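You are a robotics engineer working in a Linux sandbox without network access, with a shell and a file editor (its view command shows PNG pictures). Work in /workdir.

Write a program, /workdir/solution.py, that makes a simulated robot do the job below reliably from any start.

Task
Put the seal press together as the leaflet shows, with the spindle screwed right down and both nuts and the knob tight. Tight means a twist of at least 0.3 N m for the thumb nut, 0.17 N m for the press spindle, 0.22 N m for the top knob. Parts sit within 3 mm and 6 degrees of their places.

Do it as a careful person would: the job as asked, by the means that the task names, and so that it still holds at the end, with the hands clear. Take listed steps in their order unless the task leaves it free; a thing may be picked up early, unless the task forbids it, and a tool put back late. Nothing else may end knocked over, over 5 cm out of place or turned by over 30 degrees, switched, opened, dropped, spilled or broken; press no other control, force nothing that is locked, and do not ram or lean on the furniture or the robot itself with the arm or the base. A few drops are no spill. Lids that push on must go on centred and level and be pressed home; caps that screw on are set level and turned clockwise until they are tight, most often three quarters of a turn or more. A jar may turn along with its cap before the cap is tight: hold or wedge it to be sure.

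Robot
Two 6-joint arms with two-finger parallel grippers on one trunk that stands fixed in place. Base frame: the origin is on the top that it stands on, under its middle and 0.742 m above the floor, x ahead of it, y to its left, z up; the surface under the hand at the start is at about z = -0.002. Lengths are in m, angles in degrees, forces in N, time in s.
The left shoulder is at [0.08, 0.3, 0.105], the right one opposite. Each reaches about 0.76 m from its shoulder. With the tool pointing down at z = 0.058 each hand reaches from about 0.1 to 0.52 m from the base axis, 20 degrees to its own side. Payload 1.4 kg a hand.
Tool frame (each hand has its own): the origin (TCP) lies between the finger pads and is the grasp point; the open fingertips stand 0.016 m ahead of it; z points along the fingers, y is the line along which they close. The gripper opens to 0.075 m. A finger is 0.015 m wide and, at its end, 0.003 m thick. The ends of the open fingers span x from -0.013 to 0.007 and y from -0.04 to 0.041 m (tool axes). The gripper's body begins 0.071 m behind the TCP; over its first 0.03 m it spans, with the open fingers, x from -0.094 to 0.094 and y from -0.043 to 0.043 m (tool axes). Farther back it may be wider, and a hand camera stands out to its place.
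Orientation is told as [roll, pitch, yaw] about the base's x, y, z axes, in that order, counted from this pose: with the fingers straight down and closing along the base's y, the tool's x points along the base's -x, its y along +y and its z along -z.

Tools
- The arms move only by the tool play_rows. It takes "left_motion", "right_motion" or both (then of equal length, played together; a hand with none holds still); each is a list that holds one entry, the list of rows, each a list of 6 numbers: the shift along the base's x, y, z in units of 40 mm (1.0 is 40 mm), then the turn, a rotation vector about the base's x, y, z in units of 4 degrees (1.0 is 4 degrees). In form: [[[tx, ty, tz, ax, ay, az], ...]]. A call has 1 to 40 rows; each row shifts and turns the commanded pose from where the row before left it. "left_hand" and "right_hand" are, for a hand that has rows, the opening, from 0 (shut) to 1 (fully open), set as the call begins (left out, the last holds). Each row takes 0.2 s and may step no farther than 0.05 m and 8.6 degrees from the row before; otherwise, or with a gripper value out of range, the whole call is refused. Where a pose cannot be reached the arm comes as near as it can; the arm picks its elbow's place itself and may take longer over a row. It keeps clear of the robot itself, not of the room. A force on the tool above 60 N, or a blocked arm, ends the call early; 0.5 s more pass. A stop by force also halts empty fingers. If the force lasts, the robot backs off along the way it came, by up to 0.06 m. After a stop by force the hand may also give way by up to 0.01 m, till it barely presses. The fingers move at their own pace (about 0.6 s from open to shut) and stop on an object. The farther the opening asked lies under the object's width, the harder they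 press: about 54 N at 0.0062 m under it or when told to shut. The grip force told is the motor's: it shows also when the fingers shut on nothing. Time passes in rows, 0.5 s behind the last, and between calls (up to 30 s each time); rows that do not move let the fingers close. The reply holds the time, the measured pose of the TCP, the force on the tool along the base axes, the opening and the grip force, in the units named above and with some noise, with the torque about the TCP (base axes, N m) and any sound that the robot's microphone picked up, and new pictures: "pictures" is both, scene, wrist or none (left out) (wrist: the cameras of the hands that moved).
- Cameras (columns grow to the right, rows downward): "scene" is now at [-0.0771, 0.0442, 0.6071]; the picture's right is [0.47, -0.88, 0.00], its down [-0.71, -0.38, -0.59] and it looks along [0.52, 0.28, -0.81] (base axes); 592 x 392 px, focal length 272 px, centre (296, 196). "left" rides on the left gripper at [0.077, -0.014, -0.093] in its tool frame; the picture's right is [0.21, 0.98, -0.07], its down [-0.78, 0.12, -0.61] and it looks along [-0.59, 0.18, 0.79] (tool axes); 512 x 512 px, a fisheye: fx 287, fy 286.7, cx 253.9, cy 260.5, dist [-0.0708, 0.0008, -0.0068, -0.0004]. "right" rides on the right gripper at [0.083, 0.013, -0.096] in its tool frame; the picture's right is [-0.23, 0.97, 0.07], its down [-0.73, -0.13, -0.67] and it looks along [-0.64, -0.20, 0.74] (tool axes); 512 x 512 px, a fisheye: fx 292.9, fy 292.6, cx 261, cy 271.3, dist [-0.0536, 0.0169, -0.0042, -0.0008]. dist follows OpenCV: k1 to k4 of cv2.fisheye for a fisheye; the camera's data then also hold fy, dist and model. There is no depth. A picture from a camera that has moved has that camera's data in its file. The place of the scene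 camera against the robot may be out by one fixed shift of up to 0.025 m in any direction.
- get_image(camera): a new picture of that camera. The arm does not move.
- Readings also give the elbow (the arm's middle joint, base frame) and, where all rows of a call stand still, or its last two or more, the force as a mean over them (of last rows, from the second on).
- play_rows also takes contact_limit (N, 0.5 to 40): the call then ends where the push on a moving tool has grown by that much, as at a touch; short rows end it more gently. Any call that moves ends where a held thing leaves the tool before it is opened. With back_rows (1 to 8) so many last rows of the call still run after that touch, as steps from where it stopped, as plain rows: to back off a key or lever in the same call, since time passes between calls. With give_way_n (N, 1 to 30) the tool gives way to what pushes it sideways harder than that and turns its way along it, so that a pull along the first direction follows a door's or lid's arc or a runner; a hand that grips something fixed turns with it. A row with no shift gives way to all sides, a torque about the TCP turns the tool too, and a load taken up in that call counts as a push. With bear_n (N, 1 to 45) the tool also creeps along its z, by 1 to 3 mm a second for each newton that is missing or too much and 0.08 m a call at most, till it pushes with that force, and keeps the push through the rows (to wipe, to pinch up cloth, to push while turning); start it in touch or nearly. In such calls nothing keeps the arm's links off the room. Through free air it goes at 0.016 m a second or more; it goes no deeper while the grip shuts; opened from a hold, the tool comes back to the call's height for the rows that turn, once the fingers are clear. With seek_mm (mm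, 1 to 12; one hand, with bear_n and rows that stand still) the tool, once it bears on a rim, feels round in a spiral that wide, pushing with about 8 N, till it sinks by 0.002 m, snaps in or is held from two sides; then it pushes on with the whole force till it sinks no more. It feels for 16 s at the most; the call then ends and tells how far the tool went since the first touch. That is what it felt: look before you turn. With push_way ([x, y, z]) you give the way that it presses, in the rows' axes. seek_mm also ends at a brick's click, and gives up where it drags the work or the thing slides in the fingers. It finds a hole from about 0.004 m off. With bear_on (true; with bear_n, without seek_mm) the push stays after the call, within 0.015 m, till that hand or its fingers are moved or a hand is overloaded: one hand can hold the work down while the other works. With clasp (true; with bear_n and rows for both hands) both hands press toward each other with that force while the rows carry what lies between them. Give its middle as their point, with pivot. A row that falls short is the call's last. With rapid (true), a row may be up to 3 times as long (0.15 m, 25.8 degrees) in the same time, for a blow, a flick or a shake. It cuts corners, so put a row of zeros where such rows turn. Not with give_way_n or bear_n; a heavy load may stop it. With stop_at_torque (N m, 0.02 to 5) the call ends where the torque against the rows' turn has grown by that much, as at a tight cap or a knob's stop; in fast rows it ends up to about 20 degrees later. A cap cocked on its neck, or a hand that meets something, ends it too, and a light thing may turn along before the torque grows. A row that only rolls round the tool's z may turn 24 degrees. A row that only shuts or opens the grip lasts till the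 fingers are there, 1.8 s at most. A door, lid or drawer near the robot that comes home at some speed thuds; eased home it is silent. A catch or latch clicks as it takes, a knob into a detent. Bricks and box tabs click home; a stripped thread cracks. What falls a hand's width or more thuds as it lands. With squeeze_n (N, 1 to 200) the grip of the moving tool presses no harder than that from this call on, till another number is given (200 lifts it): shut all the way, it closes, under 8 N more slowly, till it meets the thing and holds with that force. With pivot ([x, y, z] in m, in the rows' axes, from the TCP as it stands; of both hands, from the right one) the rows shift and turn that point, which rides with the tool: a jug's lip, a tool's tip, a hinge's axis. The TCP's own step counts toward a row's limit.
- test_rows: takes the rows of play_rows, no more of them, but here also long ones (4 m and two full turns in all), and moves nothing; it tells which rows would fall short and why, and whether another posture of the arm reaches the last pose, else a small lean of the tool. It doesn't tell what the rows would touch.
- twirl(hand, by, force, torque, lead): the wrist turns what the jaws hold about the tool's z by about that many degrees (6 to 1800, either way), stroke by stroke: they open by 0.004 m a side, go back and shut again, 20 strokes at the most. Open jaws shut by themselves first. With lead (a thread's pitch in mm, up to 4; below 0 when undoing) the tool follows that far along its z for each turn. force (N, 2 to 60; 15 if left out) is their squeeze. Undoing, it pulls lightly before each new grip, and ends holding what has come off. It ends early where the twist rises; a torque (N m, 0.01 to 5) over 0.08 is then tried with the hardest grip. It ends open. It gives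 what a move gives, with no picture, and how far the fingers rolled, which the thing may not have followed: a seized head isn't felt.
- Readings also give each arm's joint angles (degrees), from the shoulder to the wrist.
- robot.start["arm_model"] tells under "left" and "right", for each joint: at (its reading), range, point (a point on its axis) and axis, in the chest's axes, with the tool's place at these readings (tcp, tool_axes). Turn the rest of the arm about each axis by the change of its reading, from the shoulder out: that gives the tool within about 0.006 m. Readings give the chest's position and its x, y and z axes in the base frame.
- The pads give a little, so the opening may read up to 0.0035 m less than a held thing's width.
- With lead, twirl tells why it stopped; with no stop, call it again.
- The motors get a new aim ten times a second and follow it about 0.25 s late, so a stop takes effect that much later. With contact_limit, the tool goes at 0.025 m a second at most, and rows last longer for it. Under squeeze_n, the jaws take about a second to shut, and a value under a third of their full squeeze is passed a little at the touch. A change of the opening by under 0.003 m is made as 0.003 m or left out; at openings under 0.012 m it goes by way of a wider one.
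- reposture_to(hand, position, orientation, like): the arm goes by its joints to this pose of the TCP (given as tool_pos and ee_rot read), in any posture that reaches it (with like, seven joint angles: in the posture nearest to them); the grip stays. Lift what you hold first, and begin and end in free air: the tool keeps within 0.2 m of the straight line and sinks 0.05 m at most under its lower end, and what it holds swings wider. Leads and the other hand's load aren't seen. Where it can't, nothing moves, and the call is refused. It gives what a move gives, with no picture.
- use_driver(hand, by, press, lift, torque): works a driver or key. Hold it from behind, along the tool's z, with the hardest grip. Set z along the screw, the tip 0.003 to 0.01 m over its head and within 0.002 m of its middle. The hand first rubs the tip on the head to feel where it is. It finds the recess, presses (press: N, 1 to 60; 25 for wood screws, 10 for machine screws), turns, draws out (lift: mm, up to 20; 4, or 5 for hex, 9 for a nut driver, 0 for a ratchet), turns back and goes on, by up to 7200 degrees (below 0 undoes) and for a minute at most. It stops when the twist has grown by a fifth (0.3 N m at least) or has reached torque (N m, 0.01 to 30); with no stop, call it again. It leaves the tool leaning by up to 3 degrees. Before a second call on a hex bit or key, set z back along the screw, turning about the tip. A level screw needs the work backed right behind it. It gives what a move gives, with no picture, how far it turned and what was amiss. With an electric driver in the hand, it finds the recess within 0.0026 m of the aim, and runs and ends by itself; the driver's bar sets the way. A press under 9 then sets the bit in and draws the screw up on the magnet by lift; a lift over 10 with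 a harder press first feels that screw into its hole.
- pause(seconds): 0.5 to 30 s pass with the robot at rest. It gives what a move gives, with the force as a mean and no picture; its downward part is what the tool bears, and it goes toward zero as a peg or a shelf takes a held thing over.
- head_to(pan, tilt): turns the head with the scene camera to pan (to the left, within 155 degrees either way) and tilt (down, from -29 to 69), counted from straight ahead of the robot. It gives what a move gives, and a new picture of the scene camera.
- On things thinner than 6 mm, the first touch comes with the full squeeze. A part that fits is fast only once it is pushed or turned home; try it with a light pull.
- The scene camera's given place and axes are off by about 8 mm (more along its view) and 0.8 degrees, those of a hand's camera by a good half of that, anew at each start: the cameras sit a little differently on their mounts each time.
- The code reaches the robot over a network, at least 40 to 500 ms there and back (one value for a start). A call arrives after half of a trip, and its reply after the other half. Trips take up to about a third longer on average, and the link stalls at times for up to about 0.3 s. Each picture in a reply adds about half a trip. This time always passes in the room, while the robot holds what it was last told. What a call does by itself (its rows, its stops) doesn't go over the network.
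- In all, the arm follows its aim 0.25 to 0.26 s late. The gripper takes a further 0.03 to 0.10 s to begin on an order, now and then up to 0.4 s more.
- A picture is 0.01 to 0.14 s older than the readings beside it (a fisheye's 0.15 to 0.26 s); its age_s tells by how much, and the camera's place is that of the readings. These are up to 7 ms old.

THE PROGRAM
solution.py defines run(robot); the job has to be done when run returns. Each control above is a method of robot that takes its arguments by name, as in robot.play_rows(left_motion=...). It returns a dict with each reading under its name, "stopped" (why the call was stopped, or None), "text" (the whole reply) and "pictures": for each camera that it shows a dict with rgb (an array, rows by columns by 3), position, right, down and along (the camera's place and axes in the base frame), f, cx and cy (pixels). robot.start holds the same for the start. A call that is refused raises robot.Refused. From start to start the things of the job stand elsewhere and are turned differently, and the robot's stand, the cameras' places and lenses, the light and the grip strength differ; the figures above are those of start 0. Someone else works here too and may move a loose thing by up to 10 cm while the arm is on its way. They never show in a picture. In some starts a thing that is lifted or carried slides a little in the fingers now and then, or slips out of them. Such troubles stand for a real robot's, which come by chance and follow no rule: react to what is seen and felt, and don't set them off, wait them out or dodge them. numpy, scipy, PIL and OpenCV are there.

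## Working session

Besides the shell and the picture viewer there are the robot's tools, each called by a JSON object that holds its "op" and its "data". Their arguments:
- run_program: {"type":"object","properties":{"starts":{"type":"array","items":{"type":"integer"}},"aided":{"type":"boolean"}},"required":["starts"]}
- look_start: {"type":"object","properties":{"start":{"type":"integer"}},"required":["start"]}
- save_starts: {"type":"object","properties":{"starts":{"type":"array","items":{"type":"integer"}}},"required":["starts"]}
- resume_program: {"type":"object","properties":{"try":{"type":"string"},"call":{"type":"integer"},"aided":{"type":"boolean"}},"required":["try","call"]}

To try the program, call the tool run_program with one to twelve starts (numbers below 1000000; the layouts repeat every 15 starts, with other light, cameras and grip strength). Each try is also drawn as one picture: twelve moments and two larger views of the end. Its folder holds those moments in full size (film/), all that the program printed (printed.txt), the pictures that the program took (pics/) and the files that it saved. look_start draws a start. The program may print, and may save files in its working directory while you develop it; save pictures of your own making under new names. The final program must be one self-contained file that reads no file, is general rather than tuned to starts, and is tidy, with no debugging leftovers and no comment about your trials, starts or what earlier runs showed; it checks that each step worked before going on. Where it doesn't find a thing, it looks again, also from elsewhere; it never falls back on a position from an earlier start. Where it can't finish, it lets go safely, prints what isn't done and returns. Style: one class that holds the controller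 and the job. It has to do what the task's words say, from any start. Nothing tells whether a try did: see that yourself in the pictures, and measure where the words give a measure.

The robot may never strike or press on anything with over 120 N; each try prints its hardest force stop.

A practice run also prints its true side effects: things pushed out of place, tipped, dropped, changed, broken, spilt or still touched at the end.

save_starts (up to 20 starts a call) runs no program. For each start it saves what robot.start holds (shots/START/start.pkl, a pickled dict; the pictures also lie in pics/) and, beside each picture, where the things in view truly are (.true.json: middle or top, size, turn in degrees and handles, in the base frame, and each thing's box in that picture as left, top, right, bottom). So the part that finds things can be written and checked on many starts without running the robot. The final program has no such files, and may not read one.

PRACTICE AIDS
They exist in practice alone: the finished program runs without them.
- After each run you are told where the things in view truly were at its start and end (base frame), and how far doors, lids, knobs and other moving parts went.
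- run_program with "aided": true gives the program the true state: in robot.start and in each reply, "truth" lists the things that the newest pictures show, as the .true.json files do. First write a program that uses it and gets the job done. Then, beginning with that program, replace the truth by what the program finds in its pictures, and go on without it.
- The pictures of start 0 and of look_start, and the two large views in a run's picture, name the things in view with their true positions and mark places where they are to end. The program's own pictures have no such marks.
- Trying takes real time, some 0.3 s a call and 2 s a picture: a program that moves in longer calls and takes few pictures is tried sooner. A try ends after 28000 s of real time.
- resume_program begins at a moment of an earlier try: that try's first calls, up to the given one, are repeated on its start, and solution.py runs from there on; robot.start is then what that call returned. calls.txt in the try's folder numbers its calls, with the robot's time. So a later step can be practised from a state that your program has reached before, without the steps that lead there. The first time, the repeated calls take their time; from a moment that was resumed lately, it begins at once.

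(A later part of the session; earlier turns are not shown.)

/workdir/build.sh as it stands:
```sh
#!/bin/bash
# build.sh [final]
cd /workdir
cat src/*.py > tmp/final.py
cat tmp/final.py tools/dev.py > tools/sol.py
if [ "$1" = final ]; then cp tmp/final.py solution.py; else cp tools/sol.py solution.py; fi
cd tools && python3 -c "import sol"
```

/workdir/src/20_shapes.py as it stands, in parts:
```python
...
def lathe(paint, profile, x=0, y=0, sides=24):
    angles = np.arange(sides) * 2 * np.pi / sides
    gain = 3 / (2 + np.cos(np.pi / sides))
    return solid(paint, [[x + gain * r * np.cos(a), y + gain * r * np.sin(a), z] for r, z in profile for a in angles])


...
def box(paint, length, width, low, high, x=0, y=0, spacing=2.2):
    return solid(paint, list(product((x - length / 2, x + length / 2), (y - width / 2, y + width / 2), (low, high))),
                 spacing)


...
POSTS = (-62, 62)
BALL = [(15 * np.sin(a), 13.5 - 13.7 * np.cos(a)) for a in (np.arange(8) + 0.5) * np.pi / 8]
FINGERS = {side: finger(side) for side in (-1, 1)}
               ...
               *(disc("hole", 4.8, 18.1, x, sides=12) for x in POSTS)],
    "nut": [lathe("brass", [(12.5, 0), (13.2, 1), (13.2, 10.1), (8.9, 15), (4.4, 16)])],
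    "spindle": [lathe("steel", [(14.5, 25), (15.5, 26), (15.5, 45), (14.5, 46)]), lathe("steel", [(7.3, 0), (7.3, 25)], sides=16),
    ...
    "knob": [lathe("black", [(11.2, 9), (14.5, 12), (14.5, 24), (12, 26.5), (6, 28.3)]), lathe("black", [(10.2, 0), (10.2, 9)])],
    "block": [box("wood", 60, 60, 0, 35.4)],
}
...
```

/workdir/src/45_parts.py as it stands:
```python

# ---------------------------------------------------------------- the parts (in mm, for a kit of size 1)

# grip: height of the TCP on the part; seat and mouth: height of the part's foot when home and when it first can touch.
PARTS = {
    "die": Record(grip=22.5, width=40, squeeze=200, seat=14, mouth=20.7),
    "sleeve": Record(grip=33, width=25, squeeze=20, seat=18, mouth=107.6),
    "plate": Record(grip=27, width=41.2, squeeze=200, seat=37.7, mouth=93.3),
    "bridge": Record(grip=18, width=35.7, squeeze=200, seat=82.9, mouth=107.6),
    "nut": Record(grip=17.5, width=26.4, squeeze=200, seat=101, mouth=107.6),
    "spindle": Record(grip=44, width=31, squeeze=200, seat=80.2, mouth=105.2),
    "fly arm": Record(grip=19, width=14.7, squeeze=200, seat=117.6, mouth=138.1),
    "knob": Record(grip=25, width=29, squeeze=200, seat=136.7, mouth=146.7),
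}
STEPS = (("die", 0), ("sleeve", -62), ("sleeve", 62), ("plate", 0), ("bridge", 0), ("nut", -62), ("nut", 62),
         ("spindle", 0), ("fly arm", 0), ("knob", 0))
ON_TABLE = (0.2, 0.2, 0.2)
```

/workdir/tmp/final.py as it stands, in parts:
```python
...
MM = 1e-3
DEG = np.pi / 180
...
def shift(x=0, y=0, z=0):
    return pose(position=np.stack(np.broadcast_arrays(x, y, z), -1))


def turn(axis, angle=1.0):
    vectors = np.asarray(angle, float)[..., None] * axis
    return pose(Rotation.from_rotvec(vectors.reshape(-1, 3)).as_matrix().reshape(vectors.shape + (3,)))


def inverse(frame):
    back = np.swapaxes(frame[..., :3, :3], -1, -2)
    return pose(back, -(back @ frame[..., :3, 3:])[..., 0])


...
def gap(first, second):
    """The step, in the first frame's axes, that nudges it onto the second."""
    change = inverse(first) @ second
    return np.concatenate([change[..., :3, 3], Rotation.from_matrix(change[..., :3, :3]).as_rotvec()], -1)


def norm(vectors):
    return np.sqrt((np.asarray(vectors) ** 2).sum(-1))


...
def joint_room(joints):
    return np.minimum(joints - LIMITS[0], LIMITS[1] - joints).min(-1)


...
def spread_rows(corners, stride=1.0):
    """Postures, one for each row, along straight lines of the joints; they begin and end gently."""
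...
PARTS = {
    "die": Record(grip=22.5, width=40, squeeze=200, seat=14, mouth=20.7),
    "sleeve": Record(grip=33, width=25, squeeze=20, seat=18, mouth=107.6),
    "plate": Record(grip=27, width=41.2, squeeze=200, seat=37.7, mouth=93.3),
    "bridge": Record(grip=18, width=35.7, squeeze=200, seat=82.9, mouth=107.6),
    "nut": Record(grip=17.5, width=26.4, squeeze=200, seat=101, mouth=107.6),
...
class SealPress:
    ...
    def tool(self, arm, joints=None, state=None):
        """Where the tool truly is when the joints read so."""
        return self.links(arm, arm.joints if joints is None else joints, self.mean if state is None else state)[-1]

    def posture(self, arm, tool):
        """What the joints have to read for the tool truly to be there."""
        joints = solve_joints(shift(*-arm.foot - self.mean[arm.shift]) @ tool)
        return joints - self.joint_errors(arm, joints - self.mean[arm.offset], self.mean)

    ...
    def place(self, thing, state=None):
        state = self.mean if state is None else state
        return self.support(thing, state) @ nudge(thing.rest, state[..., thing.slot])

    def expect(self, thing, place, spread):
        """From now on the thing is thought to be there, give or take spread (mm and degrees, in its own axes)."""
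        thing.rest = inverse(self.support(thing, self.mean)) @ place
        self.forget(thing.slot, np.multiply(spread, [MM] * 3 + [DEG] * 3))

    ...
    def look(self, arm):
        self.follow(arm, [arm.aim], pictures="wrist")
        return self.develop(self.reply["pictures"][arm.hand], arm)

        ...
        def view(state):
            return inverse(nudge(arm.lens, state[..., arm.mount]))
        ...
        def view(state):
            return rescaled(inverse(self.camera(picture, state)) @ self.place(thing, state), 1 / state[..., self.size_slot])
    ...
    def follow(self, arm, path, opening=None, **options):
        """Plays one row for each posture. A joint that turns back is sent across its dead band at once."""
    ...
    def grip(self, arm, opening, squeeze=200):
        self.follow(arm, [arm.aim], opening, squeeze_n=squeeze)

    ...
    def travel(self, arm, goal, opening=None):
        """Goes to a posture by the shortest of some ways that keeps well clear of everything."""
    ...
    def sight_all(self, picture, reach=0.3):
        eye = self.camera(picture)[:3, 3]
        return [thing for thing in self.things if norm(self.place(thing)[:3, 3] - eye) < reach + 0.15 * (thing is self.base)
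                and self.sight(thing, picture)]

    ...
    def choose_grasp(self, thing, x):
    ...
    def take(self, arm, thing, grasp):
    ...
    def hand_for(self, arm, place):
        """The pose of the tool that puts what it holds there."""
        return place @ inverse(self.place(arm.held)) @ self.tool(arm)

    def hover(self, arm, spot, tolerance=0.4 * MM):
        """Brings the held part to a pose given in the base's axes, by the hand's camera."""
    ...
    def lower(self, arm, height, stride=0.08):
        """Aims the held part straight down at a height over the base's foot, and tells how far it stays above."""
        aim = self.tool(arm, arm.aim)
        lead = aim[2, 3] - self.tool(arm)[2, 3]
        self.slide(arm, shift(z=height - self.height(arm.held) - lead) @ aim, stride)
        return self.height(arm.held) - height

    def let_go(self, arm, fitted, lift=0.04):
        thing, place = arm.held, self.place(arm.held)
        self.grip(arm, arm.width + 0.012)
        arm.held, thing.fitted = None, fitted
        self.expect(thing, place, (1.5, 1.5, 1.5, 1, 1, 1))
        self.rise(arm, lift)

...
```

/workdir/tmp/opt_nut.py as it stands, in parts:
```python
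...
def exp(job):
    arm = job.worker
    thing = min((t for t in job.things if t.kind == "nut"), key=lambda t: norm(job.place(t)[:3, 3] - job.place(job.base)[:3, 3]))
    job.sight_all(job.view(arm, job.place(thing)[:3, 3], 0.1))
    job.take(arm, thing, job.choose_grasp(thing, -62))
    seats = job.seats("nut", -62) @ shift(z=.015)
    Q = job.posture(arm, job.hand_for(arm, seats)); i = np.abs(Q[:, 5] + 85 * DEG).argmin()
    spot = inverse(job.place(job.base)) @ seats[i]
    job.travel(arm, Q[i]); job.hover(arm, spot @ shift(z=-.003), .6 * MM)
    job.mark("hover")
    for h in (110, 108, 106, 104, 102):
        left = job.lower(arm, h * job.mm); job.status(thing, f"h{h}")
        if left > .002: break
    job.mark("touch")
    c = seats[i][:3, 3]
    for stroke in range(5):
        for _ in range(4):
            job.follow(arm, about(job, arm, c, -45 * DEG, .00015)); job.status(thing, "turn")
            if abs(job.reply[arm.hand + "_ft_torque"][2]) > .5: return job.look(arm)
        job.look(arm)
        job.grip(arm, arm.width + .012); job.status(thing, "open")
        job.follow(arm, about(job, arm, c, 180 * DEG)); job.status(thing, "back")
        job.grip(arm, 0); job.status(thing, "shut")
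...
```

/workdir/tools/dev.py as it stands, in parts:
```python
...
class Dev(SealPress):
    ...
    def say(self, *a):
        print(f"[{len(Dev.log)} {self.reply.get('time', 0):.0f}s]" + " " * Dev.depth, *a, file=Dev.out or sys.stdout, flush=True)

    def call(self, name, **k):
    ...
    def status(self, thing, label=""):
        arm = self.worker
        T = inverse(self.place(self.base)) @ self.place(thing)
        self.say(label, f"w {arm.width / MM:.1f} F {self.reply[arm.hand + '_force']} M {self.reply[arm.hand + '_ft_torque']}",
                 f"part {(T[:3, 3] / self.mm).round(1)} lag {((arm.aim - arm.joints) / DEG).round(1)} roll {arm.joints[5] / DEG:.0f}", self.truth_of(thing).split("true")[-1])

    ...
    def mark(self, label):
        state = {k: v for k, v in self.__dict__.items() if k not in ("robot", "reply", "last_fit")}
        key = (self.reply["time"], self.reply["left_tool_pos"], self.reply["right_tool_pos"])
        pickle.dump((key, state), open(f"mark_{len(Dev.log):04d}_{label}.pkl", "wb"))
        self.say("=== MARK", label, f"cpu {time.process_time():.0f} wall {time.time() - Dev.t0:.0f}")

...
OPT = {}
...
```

View /workdir/tmp/a.png

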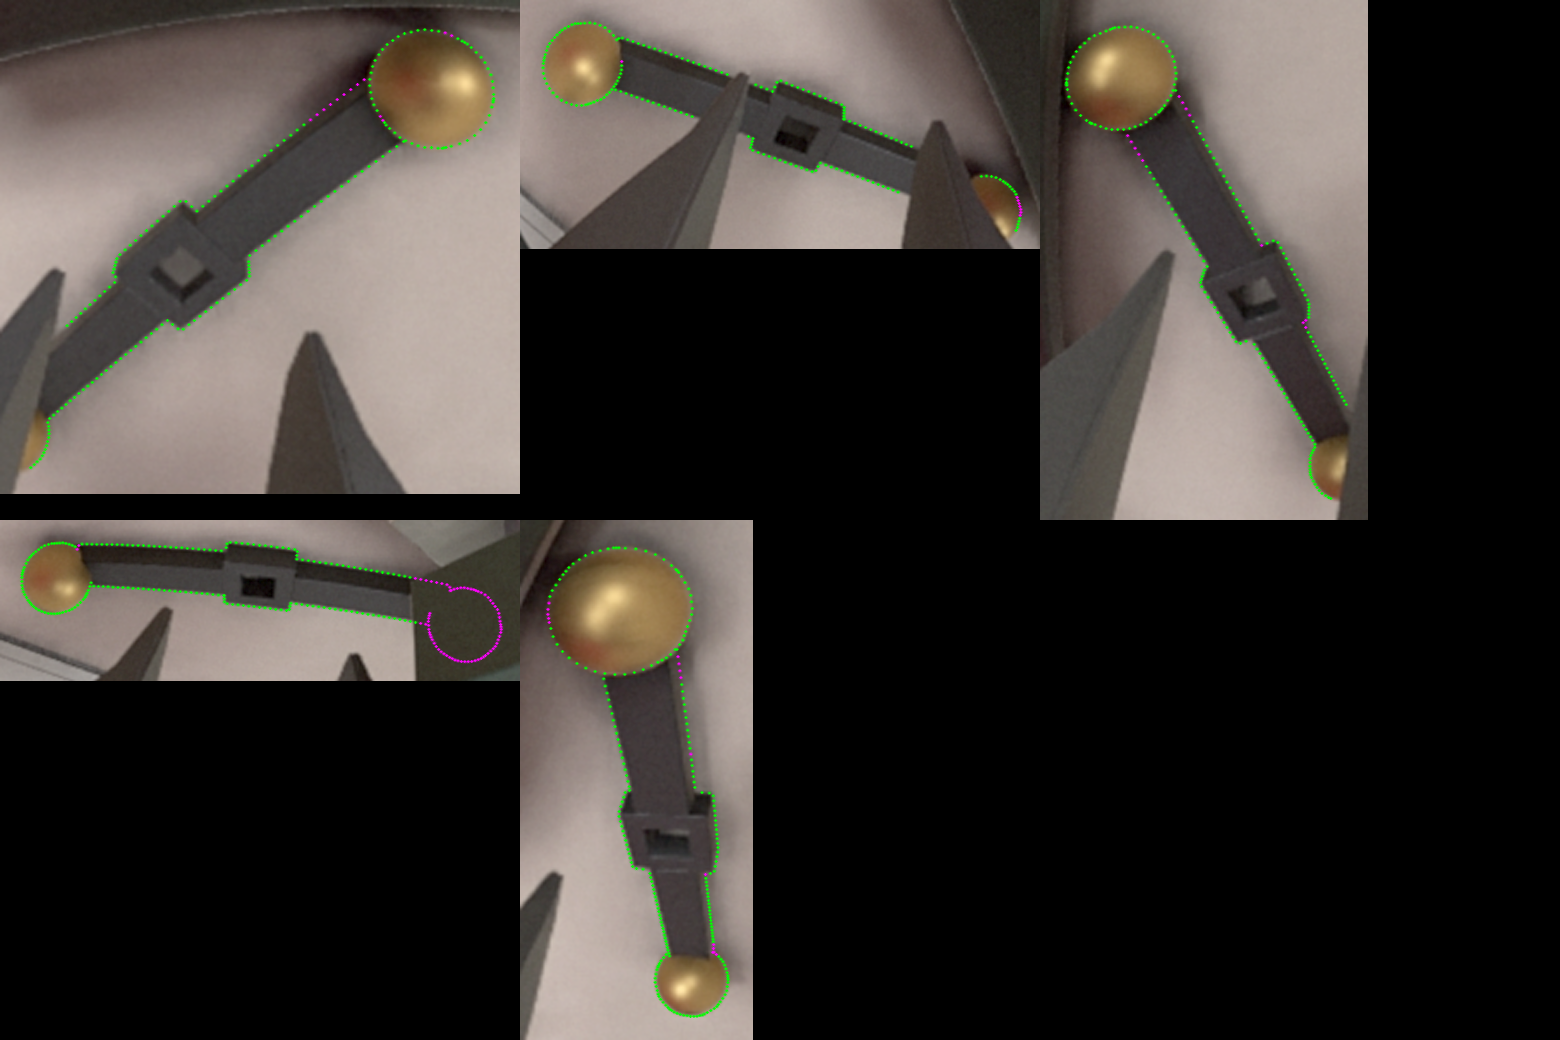

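```bash
cd /workdir && python - <<'EOF'
p='src/20_shapes.py';s=open(p).read()
old=s[s.index('    "nut": ['):s.index('    "block":')]
new='''    "nut": [lathe("brass", [(13.5, 5.3), (14.2, 6), (14.2, 15.3), (13.5, 16)], sides=32), lathe("brass", [(8, 0), (8, 5.3)])],
    "spindle": [lathe("steel", [(15.1, 29.8), (15.8, 30.5), (15.8, 49.2), (15.1, 49.9)], sides=32),
                lathe("steel", [(7.3, 0), (7.3, 29.8)], sides=16), box("steel", 11.6, 11.6, 49.9, 58.4),
                lathe("steel", [(3.8, 58.4), (3.8, 66.2), (3.2, 66.8)], sides=16)],
    "fly arm": [box("black", 146, 15.8, 0, 9.8), box("black", 25.9, 25.9, 0, 9.9),
                *(lathe("brass", BALL, x, sides=18) for x in (-82, 82))],
    "knob": [lathe("black", [(11, 9), (14.4, 12), (14.4, 23), (13.4, 24.6), (6, 28)]), lathe("black", [(9.9, 0), (9.9, 9)])],
'''
s=s.replace(old,new).replace("13.5 - 13.7 * np.cos(a)","12 - 14.9 * np.cos(a)")
open(p,'w').write(s)
p='src/45_parts.py';s=open(p).read()
s=s.replace("grip=17.5, width=26.4","grip=17.5, width=27.2").replace("grip=19, width=14.7","grip=16.5, width=16")
open(p,'w').write(s)
EOF
cp tmp/opt_nut.py tools/opt.py; sed -i 's/    job.sight_all(job.view(arm, job.place(thing)\[:3, 3\], 0.1))/    [job.expect(t, job.place(t), (4, 4, .3, .3, .3, 3)) for t in job.things if t.kind in ("nut", "spindle", "fly arm", "knob")]\n&/' tools/opt.py; ./build.sh
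```

```text
(no output)
```

{"op": "resume_program", "data": {"try": "006_start6", "call": 182, "aided": true}}

```text
start 6: the program ran to its end; ended at 425 s after 64 calls; force stops 0; side effects: sp nut1 is still touched; picture: runs/010_start6/film.png
truly, at the start (base frame, m): counter die middle [0.391, 0.502, 0.002], turned -108.0 degrees; spring sleeve middle [0.128, 0.117, 0.009], turned 46.0 degrees; spring sleeve middle [0.246, -0.142, 0.009], turned 171.0 degrees; die plate middle [0.119, 0.528, 0.009], turned 140.0 degrees; press bridge middle [0.198, 0.405, 0.004], turned 167.0 degrees; fly arm middle [0.37, 0.152, 0.006], turned 125.0 degrees; thumb nut middle [0.132, -0.017, 0.001], turned -54.0 degrees; thumb nut middle [0.246, 0.011, 0.001], turned 98.0 degrees; press spindle middle [0.325, -0.035, 0.03], turned -30.0 degrees; top knob middle [0.396, 0.306, 0.006], turned 93.0 degrees; leaflet middle [0.599, 0.12, 0.135], turned -88.0 degrees; spindle block middle [0.325, -0.035, 0.01], turned -55.0 degrees
truly, at the end (base frame, m): counter die middle [0.262, 0.191, 0.017], turned -151.0 degrees; die plate middle [0.262, 0.192, 0.049], turned -91.0 degrees; press bridge middle [0.263, 0.193, 0.084], turned 89.0 degrees; fly arm middle [0.37, 0.152, 0.006], turned 125.0 degrees; thumb nut middle [0.132, -0.017, 0.001], turned -54.0 degrees; thumb nut middle [0.262, 0.133, 0.101], turned 17.0 degrees; press spindle middle [0.325, -0.035, 0.03], turned -30.0 degrees; top knob middle [0.396, 0.306, 0.006], turned 93.0 degrees; spindle block middle [0.325, -0.035, 0.01], turned -55.0 degrees; leaflet middle [0.599, 0.12, 0.135], turned -88.0 degrees
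```

```bash
cd /workdir && grep -v "see \(sleeve\|plate\|fly\|block\|die\|spindle\|knob\)" runs/010_start6/dev.txt | cut -c1-190
```

```text
[0 297s] resumed /workdir/runs/006_start6/mark_0182_end.pkl 0.0004242640687119145
[2 300s] see base  OK sc 0.87 sh 0.54 len 369 d 0.26 chi 4 [ 0.9  0.6 -1.8 -0.1 -0.3 -0. ] 
[2 300s] see bridge  OK sc 0.79 sh 0.22 len 150 d 0.20 chi 1 [-0.4  0.4 -0.4 -0.   0.2 -0. ] err [1.  1.2 3.3] true [0.263, 0.193, 0.084] yaw 89.0 tilt 0
[2 300s] see nut  OK sc 0.87 sh 1.00 len 122 d 0.23 chi 1 [-3.1  3.2 -0.2 -0.   0.1 -0.1] err [-0.3 -2.   4.2] true [0.132, -0.017, 0.001] yaw -54.0 tilt 0
[2 300s] see nut  OK sc 0.99 sh 1.00 len 132 d 0.22 chi 0 [ 1.2  0.4 -0.2  0.   0.   0.1] err [ 0.4 -1.1  4.3] true [0.246, 0.011, 0.001] yaw 98.0 tilt 0
[2 300s] > take left nut [ 0.   0.  17.4]
[5 305s]  see nut  OK sc 0.99 sh 1.00 len 169 d 0.17 chi 2 [-0.4  0.9 -1.2  0.1 -0.1 -0.3] err [-0.5  0.2  4.5] true [0.246, 0.011, 0.001] yaw 98.0 tilt 0
[7 308s]  see nut  OK sc 0.98 sh 1.00 len 181 d 0.16 chi 1 [-0.3  0.3 -0.7  0.1  0.1 -0.6] err [-0.5  0.1  4.4] true [0.246, 0.011, 0.001] yaw 98.0 tilt 0
[12 315s]  see nut held OK sc 0.94 sh 0.56 len 116 d 0.14 chi 0 [-0.3 -0.5 -0.9  0.1 -0.1 -0. ] err [-0.5 -0.1  4.9] true [0.248, 0.009, 0.043] yaw 98.0 tilt 1
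[12 315s] < take True w 24.9 F [0.1, -0.3, -2.6] M [-0.05, 0.03, -0.03] tcp [248.4   8.1  57.9] part [-192.5   15.6   45.3] tilt [0.  0.4] yaw 8.6
[13 320s] > hover left [-59.3   0.  108.5] 0.0006
[15 322s]  see base  OK sc 0.91 sh 0.90 len 589 d 0.26 chi 1 [ 0.  -0.6  0.1 -0.1  0.2  0.1] 
[15 322s]  see bridge  OK sc 0.91 sh 0.40 len 260 d 0.20 chi 3 [-1.   0.3  0.3  0.3  0.5  0. ] err [0.8 0.8 2.9] true [0.263, 0.193, 0.084] yaw 89.0 tilt 0
[15 322s]  see nut held OK sc 0.93 sh 0.54 len 96 d 0.14 chi 0 [-0.5 -0.5 -0.9  0.3 -0.  -0.1] err [1.5 0.2 2. ] true [0.264, 0.134, 0.11] yaw -165.0 tilt 0
[17 325s]  see base  OK sc 0.89 sh 0.90 len 563 d 0.27 chi 0 [-0.  -0.   0.3 -0.  -0.   0. ] 
[17 325s]  see bridge  OK sc 0.88 sh 0.38 len 244 d 0.20 chi 1 [-0.4  0.  -0.2  0.   0.1 -0.1] err [0.8 0.7 2.8] true [0.263, 0.193, 0.084] yaw 89.0 tilt 0
[17 325s]  see nut held OK sc 0.99 sh 0.55 len 99 d 0.14 chi 0 [-0.3 -0.3 -0.7  0.2  0.1 -0. ] err [1.  0.5 2.3] true [0.262, 0.132, 0.11] yaw -165.0 tilt 1
[19 327s]  see base  OK sc 0.91 sh 0.91 len 565 d 0.27 chi 1 [-0.3 -0.5  0.2 -0.1  0.2  0.1] 
[19 327s]  see bridge  OK sc 0.88 sh 0.38 len 246 d 0.20 chi 1 [-0.3 -0.  -0.  -0.2  0.  -0.1] err [0.8 0.6 2.8] true [0.263, 0.193, 0.084] yaw 89.0 tilt 0
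[19 327s]  see nut held OK sc 0.98 sh 0.54 len 96 d 0.14 chi 0 [-0.2 -0.4 -0.7  0.1 -0.  -0.1] err [2.  0.5 2.1] true [0.261, 0.133, 0.111] yaw -165.0 tilt 1
[19 327s] < hover None w 24.9 F [-0.9, 0.0, 0.4] M [0.06, -0.02, -0.01] tcp [263.4 134.1 123.4] part [-62.    0.2 113.4] tilt [0.1 0.1] yaw 105.0
[19 327s] === MARK hover cpu 2 wall 36
[20 328s] h110 w 24.9 F [-0.7, 0.2, 1.1] M [0.01, 0.0, -0.04] part [-61.7  -0.8 109.7] lag [-0.2 -0.1  0.   0.1  0.1 -0. ] roll -91  [0.263, 0.133, 0.108] yaw -165.0 tilt 1
[21 329s] h108 w 24.9 F [1.2, -0.5, 0.8] M [0.06, 0.0, -0.04] part [-61.6  -0.  108. ] lag [-0.3 -0.1  0.1 -0.1  0.3  0. ] roll -91  [0.262, 0.133, 0.106] yaw -165.0 tilt 0
[22 330s] h106 w 24.9 F [1.9, -0.8, 4.9] M [0.08, 0.0, -0.03] part [-62.   -0.1 105.9] lag [-0.3 -0.2  0.  -0.   0.4  0.1] roll -91  [0.262, 0.133, 0.104] yaw -165.0 tilt 0
[23 331s] h104 w 24.9 F [2.5, -1.9, 8.3] M [0.29, 0.16, -0.06] part [-62.3   0.  105.7] lag [-0.3 -0.1  0.3 -0.3  0.5  0. ] roll -91  [0.262, 0.133, 0.104] yaw -165.0 tilt 0
[24 332s] h102 w 24.9 F [2.9, -1.2, 13.9] M [0.56, 0.38, -0.07] part [-62.5   0.3 105.3] lag [-0.5  0.2  0.4 -0.5  0.9  0.1] roll -91  [0.262, 0.133, 0.104] yaw -164.0 tilt 0
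[24 332s] === MARK touch cpu 2 wall 42
[25 334s] turn w 24.9 F [-0.1, 0.1, 4.9] M [0.67, 0.21, 0.08] part [-63.2   0.  105.3] lag [-0.5 -0.2  0.7 -0.9  0.7  0.7] roll -49  [0.262, 0.133, 0.103] yaw 151.0 tilt 0
[26 336s] turn w 24.9 F [0.9, 0.3, 7.2] M [0.35, 0.19, 0.04] part [-62.6   0.5 105.4] lag [-0.4 -0.4  1.1 -1.   0.3  0.8] roll -10  [0.262, 0.133, 0.103] yaw 106.0 tilt 0
[27 339s] turn w 24.9 F [1.1, -1.5, 9.1] M [-0.22, -0.17, 0.1] part [-61.9   0.5 105. ] lag [-0.2 -0.4  1.1 -0.8  0.   0.7] roll 29  [0.262, 0.133, 0.103] yaw 61.0 tilt 0
[28 341s] turn w 24.9 F [-0.3, -0.5, 9.6] M [-0.53, -0.22, 0.04] part [-61.3   0.1 105. ] lag [ 0.1 -0.3  1.  -0.6 -0.1  1.3] roll 69  [0.262, 0.133, 0.103] yaw 16.0 tilt 0
[30 344s] open w 37.0 F [-0.3, 0.0, 0.0] M [0.04, -0.06, 0.01] part [-61.3  -0.5 105.5] lag [ 0.  -0.1  0.9 -0.5 -0.1  0.8] roll 70  [0.262, 0.133, 0.103] yaw 16.0 tilt 0
[31 350s] back w 37.0 F [1.7, -1.6, 0.7] M [-0.05, -0.02, -0.03] part [-62.4  -1.3 102.8] lag [-0.4  0.1  0.   0.1  0.3 -1.1] roll -90  [0.262, 0.133, 0.103] yaw 16.0 tilt 0
[32 351s] shut w 24.9 F [3.4, -2.0, 0.5] M [-0.04, 0.07, -0.06] part [-62.4  -0.3 102.8] lag [-0.2  0.2 -0.1 -0.1  0.2 -0.1] roll -91  [0.262, 0.133, 0.103] yaw 16.0 tilt 0
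[33 354s] turn w 24.9 F [-4.2, 3.6, 0.6] M [-0.05, -0.34, 0.06] part [-63.1  -0.8 103. ] lag [-0.4 -0.5  0.7 -0.8  0.   0. ] roll -49  [0.262, 0.133, 0.103] yaw -29.0 tilt 0
[34 356s] turn w 24.9 F [-2.3, 2.4, -0.2] M [0.2, 0.01, 0.05] part [-63.    0.4 103.2] lag [-0.3 -0.7  1.  -0.9 -0.2  0.6] roll -10  [0.262, 0.133, 0.103] yaw -74.0 tilt 0
[35 358s] turn w 24.9 F [1.9, -4.3, 1.3] M [0.22, -0.31, 0.04] part [-61.9   0.4 102.6] lag [-0.3 -0.5  0.8 -0.2 -0.1  0.8] roll 29  [0.262, 0.133, 0.103] yaw -119.0 tilt 0
[36 360s] turn w 24.9 F [-1.5, -2.1, 1.0] M [-0.41, -0.8, 0.06] part [-60.8   0.5 102.8] lag [-0.1 -0.4  0.7 -0.1 -0.   1.5] roll 69  [0.262, 0.133, 0.102] yaw -163.0 tilt 0
[38 362s] open w 37.0 F [0.4, 0.1, 1.0] M [0.0, -0.01, 0.01] part [-58.8   2.6 102.2] lag [ 0.1 -0.5  0.6 -0.8 -0.1 -0.1] roll 71  [0.262, 0.133, 0.102] yaw -164.0 tilt 0
[39 368s] back w 37.0 F [0.5, -1.5, 0.5] M [-0.02, -0.02, -0.02] part [-61.9  -2.9 102.5] lag [-0.7  0.3 -0.1  0.1  0.3 -1.2] roll -90  [0.262, 0.133, 0.102] yaw -164.0 tilt 0
[40 370s] shut w 24.9 F [0.1, -1.6, -1.1] M [0.03, -0.06, 0.0] part [-61.1  -1.3 102.3] lag [-0.7  0.3 -0.1 -0.4  0.3 -0.6] roll -91  [0.262, 0.133, 0.102] yaw -164.0 tilt 0
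[41 372s] turn w 24.9 F [-0.8, 3.3, -0.1] M [0.04, 0.06, 0.08] part [-63.2  -1.5 102.6] lag [-0.5 -0.1  0.4 -0.6 -0.2 -0.1] roll -49  [0.262, 0.133, 0.102] yaw 151.0 tilt 0
[42 374s] turn w 24.9 F [1.0, 0.7, 2.2] M [0.14, 0.19, 0.06] part [-63.9  -0.3 103.1] lag [-0.3 -0.6  1.  -0.7 -0.4 -0.1] roll -10  [0.262, 0.133, 0.102] yaw 106.0 tilt 0
[43 376s] turn w 24.9 F [3.1, -2.4, 3.6] M [-0.02, 0.02, 0.07] part [-63.3   1.  102.7] lag [-0.  -0.6  1.1 -0.3 -0.4  0.2] roll 29  [0.262, 0.133, 0.102] yaw 61.0 tilt 0
[44 379s] turn w 24.9 F [-0.4, -2.1, 4.4] M [-0.36, -0.46, 0.06] part [-61.1   0.6 102.4] lag [-0.1 -0.4  0.8  0.1  0.   0.9] roll 69  [0.262, 0.133, 0.102] yaw 17.0 tilt 0
[46 382s] open w 37.0 F [0.5, 0.1, 0.2] M [-0.04, 0.0, 0.03] part [-62.4   0.  102.5] lag [-0.  -0.5  0.9  0.2  0.1  0.3] roll 70  [0.262, 0.133, 0.102] yaw 16.0 tilt 0
[47 387s] back w 37.0 F [1.2, -0.7, 0.2] M [-0.04, -0.02, -0.04] part [-64.2  -3.7 102.5] lag [-0.3  0.1  0.3 -0.2  0.3 -1.2] roll -90  [0.262, 0.133, 0.102] yaw 16.0 tilt 0
[48 388s] shut w 24.9 F [-0.5, -1.2, 0.3] M [-0.04, -0.11, 0.02] part [-62.3  -0.7 102.3] lag [-0.4  0.1  0.2 -1.1  0.3 -0.5] roll -91  [0.262, 0.133, 0.102] yaw 16.0 tilt 0
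[49 391s] turn w 25.1 F [-0.8, 3.6, 0.7] M [0.16, 0.37, 0.06] part [-63.4  -0.6 102.3] lag [-0.5 -0.2  0.5 -1.1 -0.3 -0.3] roll -49  [0.262, 0.133, 0.102] yaw -29.0 tilt 0
[50 393s] turn w 25.1 F [1.3, 1.3, 1.2] M [0.1, -0.05, 0.05] part [-63.8   0.2 102.6] lag [-0.3 -0.8  1.2 -1.1 -0.8 -0.1] roll -10  [0.262, 0.133, 0.102] yaw -74.0 tilt 0
[51 395s] turn w 25.1 F [3.0, -1.3, 1.5] M [-0.08, -0.21, 0.04] part [-62.3   1.3 102.3] lag [-0.2 -0.5  0.9 -0.2 -0.8  0.3] roll 29  [0.262, 0.133, 0.101] yaw -118.0 tilt 0
[52 398s] turn w 24.9 F [0.0, -2.3, 1.6] M [-0.35, -0.63, 0.07] part [-60.4   0.7 102.5] lag [-0.1 -0.6  1.2  0.  -0.3  1.2] roll 69  [0.262, 0.133, 0.101] yaw -163.0 tilt 0
[54 400s] open w 37.0 F [1.1, -0.3, 0.9] M [-0.04, -0.03, 0.01] part [-56.7   3.8 102.8] lag [-0.  -0.5  1.  -1.1 -0.3 -0.4] roll 71  [0.262, 0.133, 0.101] yaw -164.0 tilt 0
[55 406s] back w 37.0 F [1.9, -0.9, 0.2] M [-0.07, 0.01, -0.04] part [-64.2  -5.3 101.5] lag [-0.5  0.   0.2 -0.1  0.4 -1.7] roll -89  [0.262, 0.133, 0.101] yaw -164.0 tilt 0
[56 407s] shut w 24.9 F [4.5, -2.7, 1.0] M [0.16, 0.44, -0.06] part [-61.5  -1.3 101.2] lag [-0.5  0.5 -0.2 -1.   0.2 -0.1] roll -91  [0.262, 0.133, 0.101] yaw -163.0 tilt 0
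[57 409s] turn w 25.1 F [-5.5, 5.5, -0.4] M [-0.33, -0.5, 0.05] part [-63.4  -1.3 101.2] lag [-0.4 -0.6  0.8 -1.5 -0.8 -0.7] roll -49  [0.262, 0.133, 0.101] yaw 151.0 tilt 0
[58 411s] turn w 25.1 F [-4.5, 3.1, 0.1] M [0.13, -0.5, 0.04] part [-63.7  -0.3 101.4] lag [-0.5 -0.7  1.1 -0.9 -1.1 -0.2] roll -10  [0.262, 0.133, 0.101] yaw 107.0 tilt 0
[59 414s] turn w 25.1 F [3.8, -1.8, 0.1] M [-0.05, -0.38, 0.03] part [-62.9   1.5 101.3] lag [-0.2 -0.4  0.8  0.1 -0.9 -0.1] roll 29  [0.262, 0.133, 0.101] yaw 62.0 tilt 0
[60 416s] turn w 25.1 F [-0.3, -1.3, -1.8] M [-0.44, -0.85, 0.05] part [-61.2   1.2 101.8] lag [-0.1 -0.4  0.9  0.6 -0.2  0.9] roll 69  [0.262, 0.133, 0.101] yaw 18.0 tilt 0
[62 418s] open w 37.0 F [-0.7, 0.0, -1.1] M [-0.02, 0.04, 0.05] part [-57.2   4.8 101.8] lag [-0.1 -0.4  0.9 -0.8 -0.1 -0.6] roll 71  [0.262, 0.133, 0.101] yaw 17.0 tilt 0
[63 424s] back w 37.0 F [0.2, -0.4, -0.1] M [-0.02, 0.01, -0.06] part [-63.9  -6.4 101.2] lag [-0.6 -0.   0.4 -0.5  0.2 -1.8] roll -89  [0.262, 0.133, 0.101] yaw 17.0 tilt 0
[64 425s] shut w 24.9 F [1.6, -1.4, 0.9] M [0.02, 0.1, -0.04] part [-60.7  -1.8 101.2] lag [-0.6  0.2  0.2 -1.6  0.1 -1. ] roll -90  [0.262, 0.133, 0.101] yaw 17.0 tilt 0
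[64 425s] === MARK end cpu 2 wall 158
```

```bash
cd /workdir && cat > tools/opt.py <<'EOF'
def arc(job, arm, ref, centre, a0, a1, drop=0, stride=1.0):
    part = np.linspace(0, 1, int(abs(a1 - a0) / (6 * DEG)) + 3)[1:]
    tools = shift(*centre) @ shift(z=-drop * part) @ turn(Z, a0 + (a1 - a0) * part) @ shift(*-centre) @ ref
    return spread_rows([arm.aim, *job.posture(arm, tools)], stride)

def start(job, kind, x, h, roll):
    arm = job.worker
    thing = min((t for t in job.things if t.kind == kind and not t.fitted), key=lambda t: norm(job.place(t)[:3, 3] - job.place(job.base)[:3, 3]))
    job.sight_all(job.view(arm, job.place(thing)[:3, 3], 0.12))
    assert job.take(arm, thing, job.choose_grasp(thing, x))
    seats = job.seats(kind, x) @ shift(z=(h - PARTS[kind].seat) * job.mm + .008)
    Q = job.posture(arm, job.hand_for(arm, seats)); i = np.abs(Q[:, 5] - roll * DEG).argmin()
    job.say("room", joint_room(Q[i]) / DEG)
    spot = inverse(job.place(job.base)) @ seats[i]
    job.travel(arm, Q[i]); job.hover(arm, spot @ shift(z=-.003), .8 * MM)
    for d in range(-2, 12, 2):
        left = job.lower(arm, (h - d) * job.mm); job.status(thing, f"h{h - d}")
        if left > .002: break
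    return thing, seats[i][:3, 3]

def exp(job):
    arm = job.worker
    [job.expect(t, job.place(t), (4, 4, .3, .3, .3, 3)) for t in job.things if t.kind in ("nut", "spindle", "fly arm", "knob")]
    thing, c = start(job, "nut", -62, 107.6, -45)
    for _ in range(2):
        job.call("twirl", hand=arm.hand, by=1800, force=15, torque=.5, lead=1.2); job.status(thing, "twirl")
        if job.reply["stopped"]: break
    arm.aim = arm.joints
    job.let_go(arm, True); job.sight_all(job.look(arm))
    thing, c = start(job, "nut", 62, 107.6, -75)
    ref = job.tool(arm, arm.aim); span = -170 * DEG
    for stroke in range(14):
        ok = job.follow(arm, arc(job, arm, ref, c, 0, span, .0006), stop_at_torque=.2); job.status(thing, "turn")
        if not ok: break
        ref = shift(z=-.0006 if stroke else .0015) @ ref
        job.grip(arm, arm.width + .012)
        job.follow(arm, arc(job, arm, ref, c, span, 0)); job.status(thing, "back")
        job.grip(arm, 0, 20)
    job.grip(arm, arm.width + .012); job.status(thing, "open")
    a = gap(ref, job.tool(arm))[5]
    arm.aim = arm.joints
    job.follow(arm, arc(job, arm, ref, c, -a, -60 * DEG)); job.status(thing, "back")
    job.grip(arm, 0); job.status(thing, "shut")
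    for i in range(20):
        job.follow(arm, arc(job, arm, ref, c, (-60 - 2 * i) * DEG, (-62 - 2 * i) * DEG, 0, .2)); job.status(thing, "tight")
    job.let_go(arm, True); job.sight_all(job.look(arm))
    job.mark("nuts")
OPT.update(cheat=True, experiment=exp, trace="")
EOF
./build.sh
```

```text
(no output)
```

{"op": "resume_program", "data": {"try": "006_start6", "call": 182, "aided": true}}

```text
start 6: the program ran to its end; ended at 693 s after 118 calls; force stops 0; side effects: none; picture: runs/011_start6/film.png
truly, at the start (base frame, m): counter die middle [0.391, 0.502, 0.002], turned -108.0 degrees; spring sleeve middle [0.128, 0.117, 0.009], turned 46.0 degrees; spring sleeve middle [0.246, -0.142, 0.009], turned 171.0 degrees; die plate middle [0.119, 0.528, 0.009], turned 140.0 degrees; press bridge middle [0.198, 0.405, 0.004], turned 167.0 degrees; fly arm middle [0.37, 0.152, 0.006], turned 125.0 degrees; thumb nut middle [0.132, -0.017, 0.001], turned -54.0 degrees; thumb nut middle [0.246, 0.011, 0.001], turned 98.0 degrees; press spindle middle [0.325, -0.035, 0.03], turned -30.0 degrees; top knob middle [0.396, 0.306, 0.006], turned 93.0 degrees; leaflet middle [0.599, 0.12, 0.135], turned -88.0 degrees; spindle block middle [0.325, -0.035, 0.01], turned -55.0 degrees
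truly, at the end (base frame, m): counter die middle [0.262, 0.191, 0.017], turned -151.0 degrees; die plate middle [0.262, 0.192, 0.049], turned -91.0 degrees; press bridge middle [0.262, 0.192, 0.084], turned 90.0 degrees; fly arm middle [0.37, 0.152, 0.006], turned 125.0 degrees; thumb nut middle [0.263, 0.251, 0.098], turned 136.0 degrees; thumb nut middle [0.262, 0.133, 0.098], turned -72.0 degrees; press spindle middle [0.325, -0.035, 0.03], turned -30.0 degrees; top knob middle [0.396, 0.306, 0.006], turned 93.0 degrees; spindle block middle [0.325, -0.035, 0.01], turned -55.0 degrees; leaflet middle [0.599, 0.12, 0.135], turned -88.0 degrees
```

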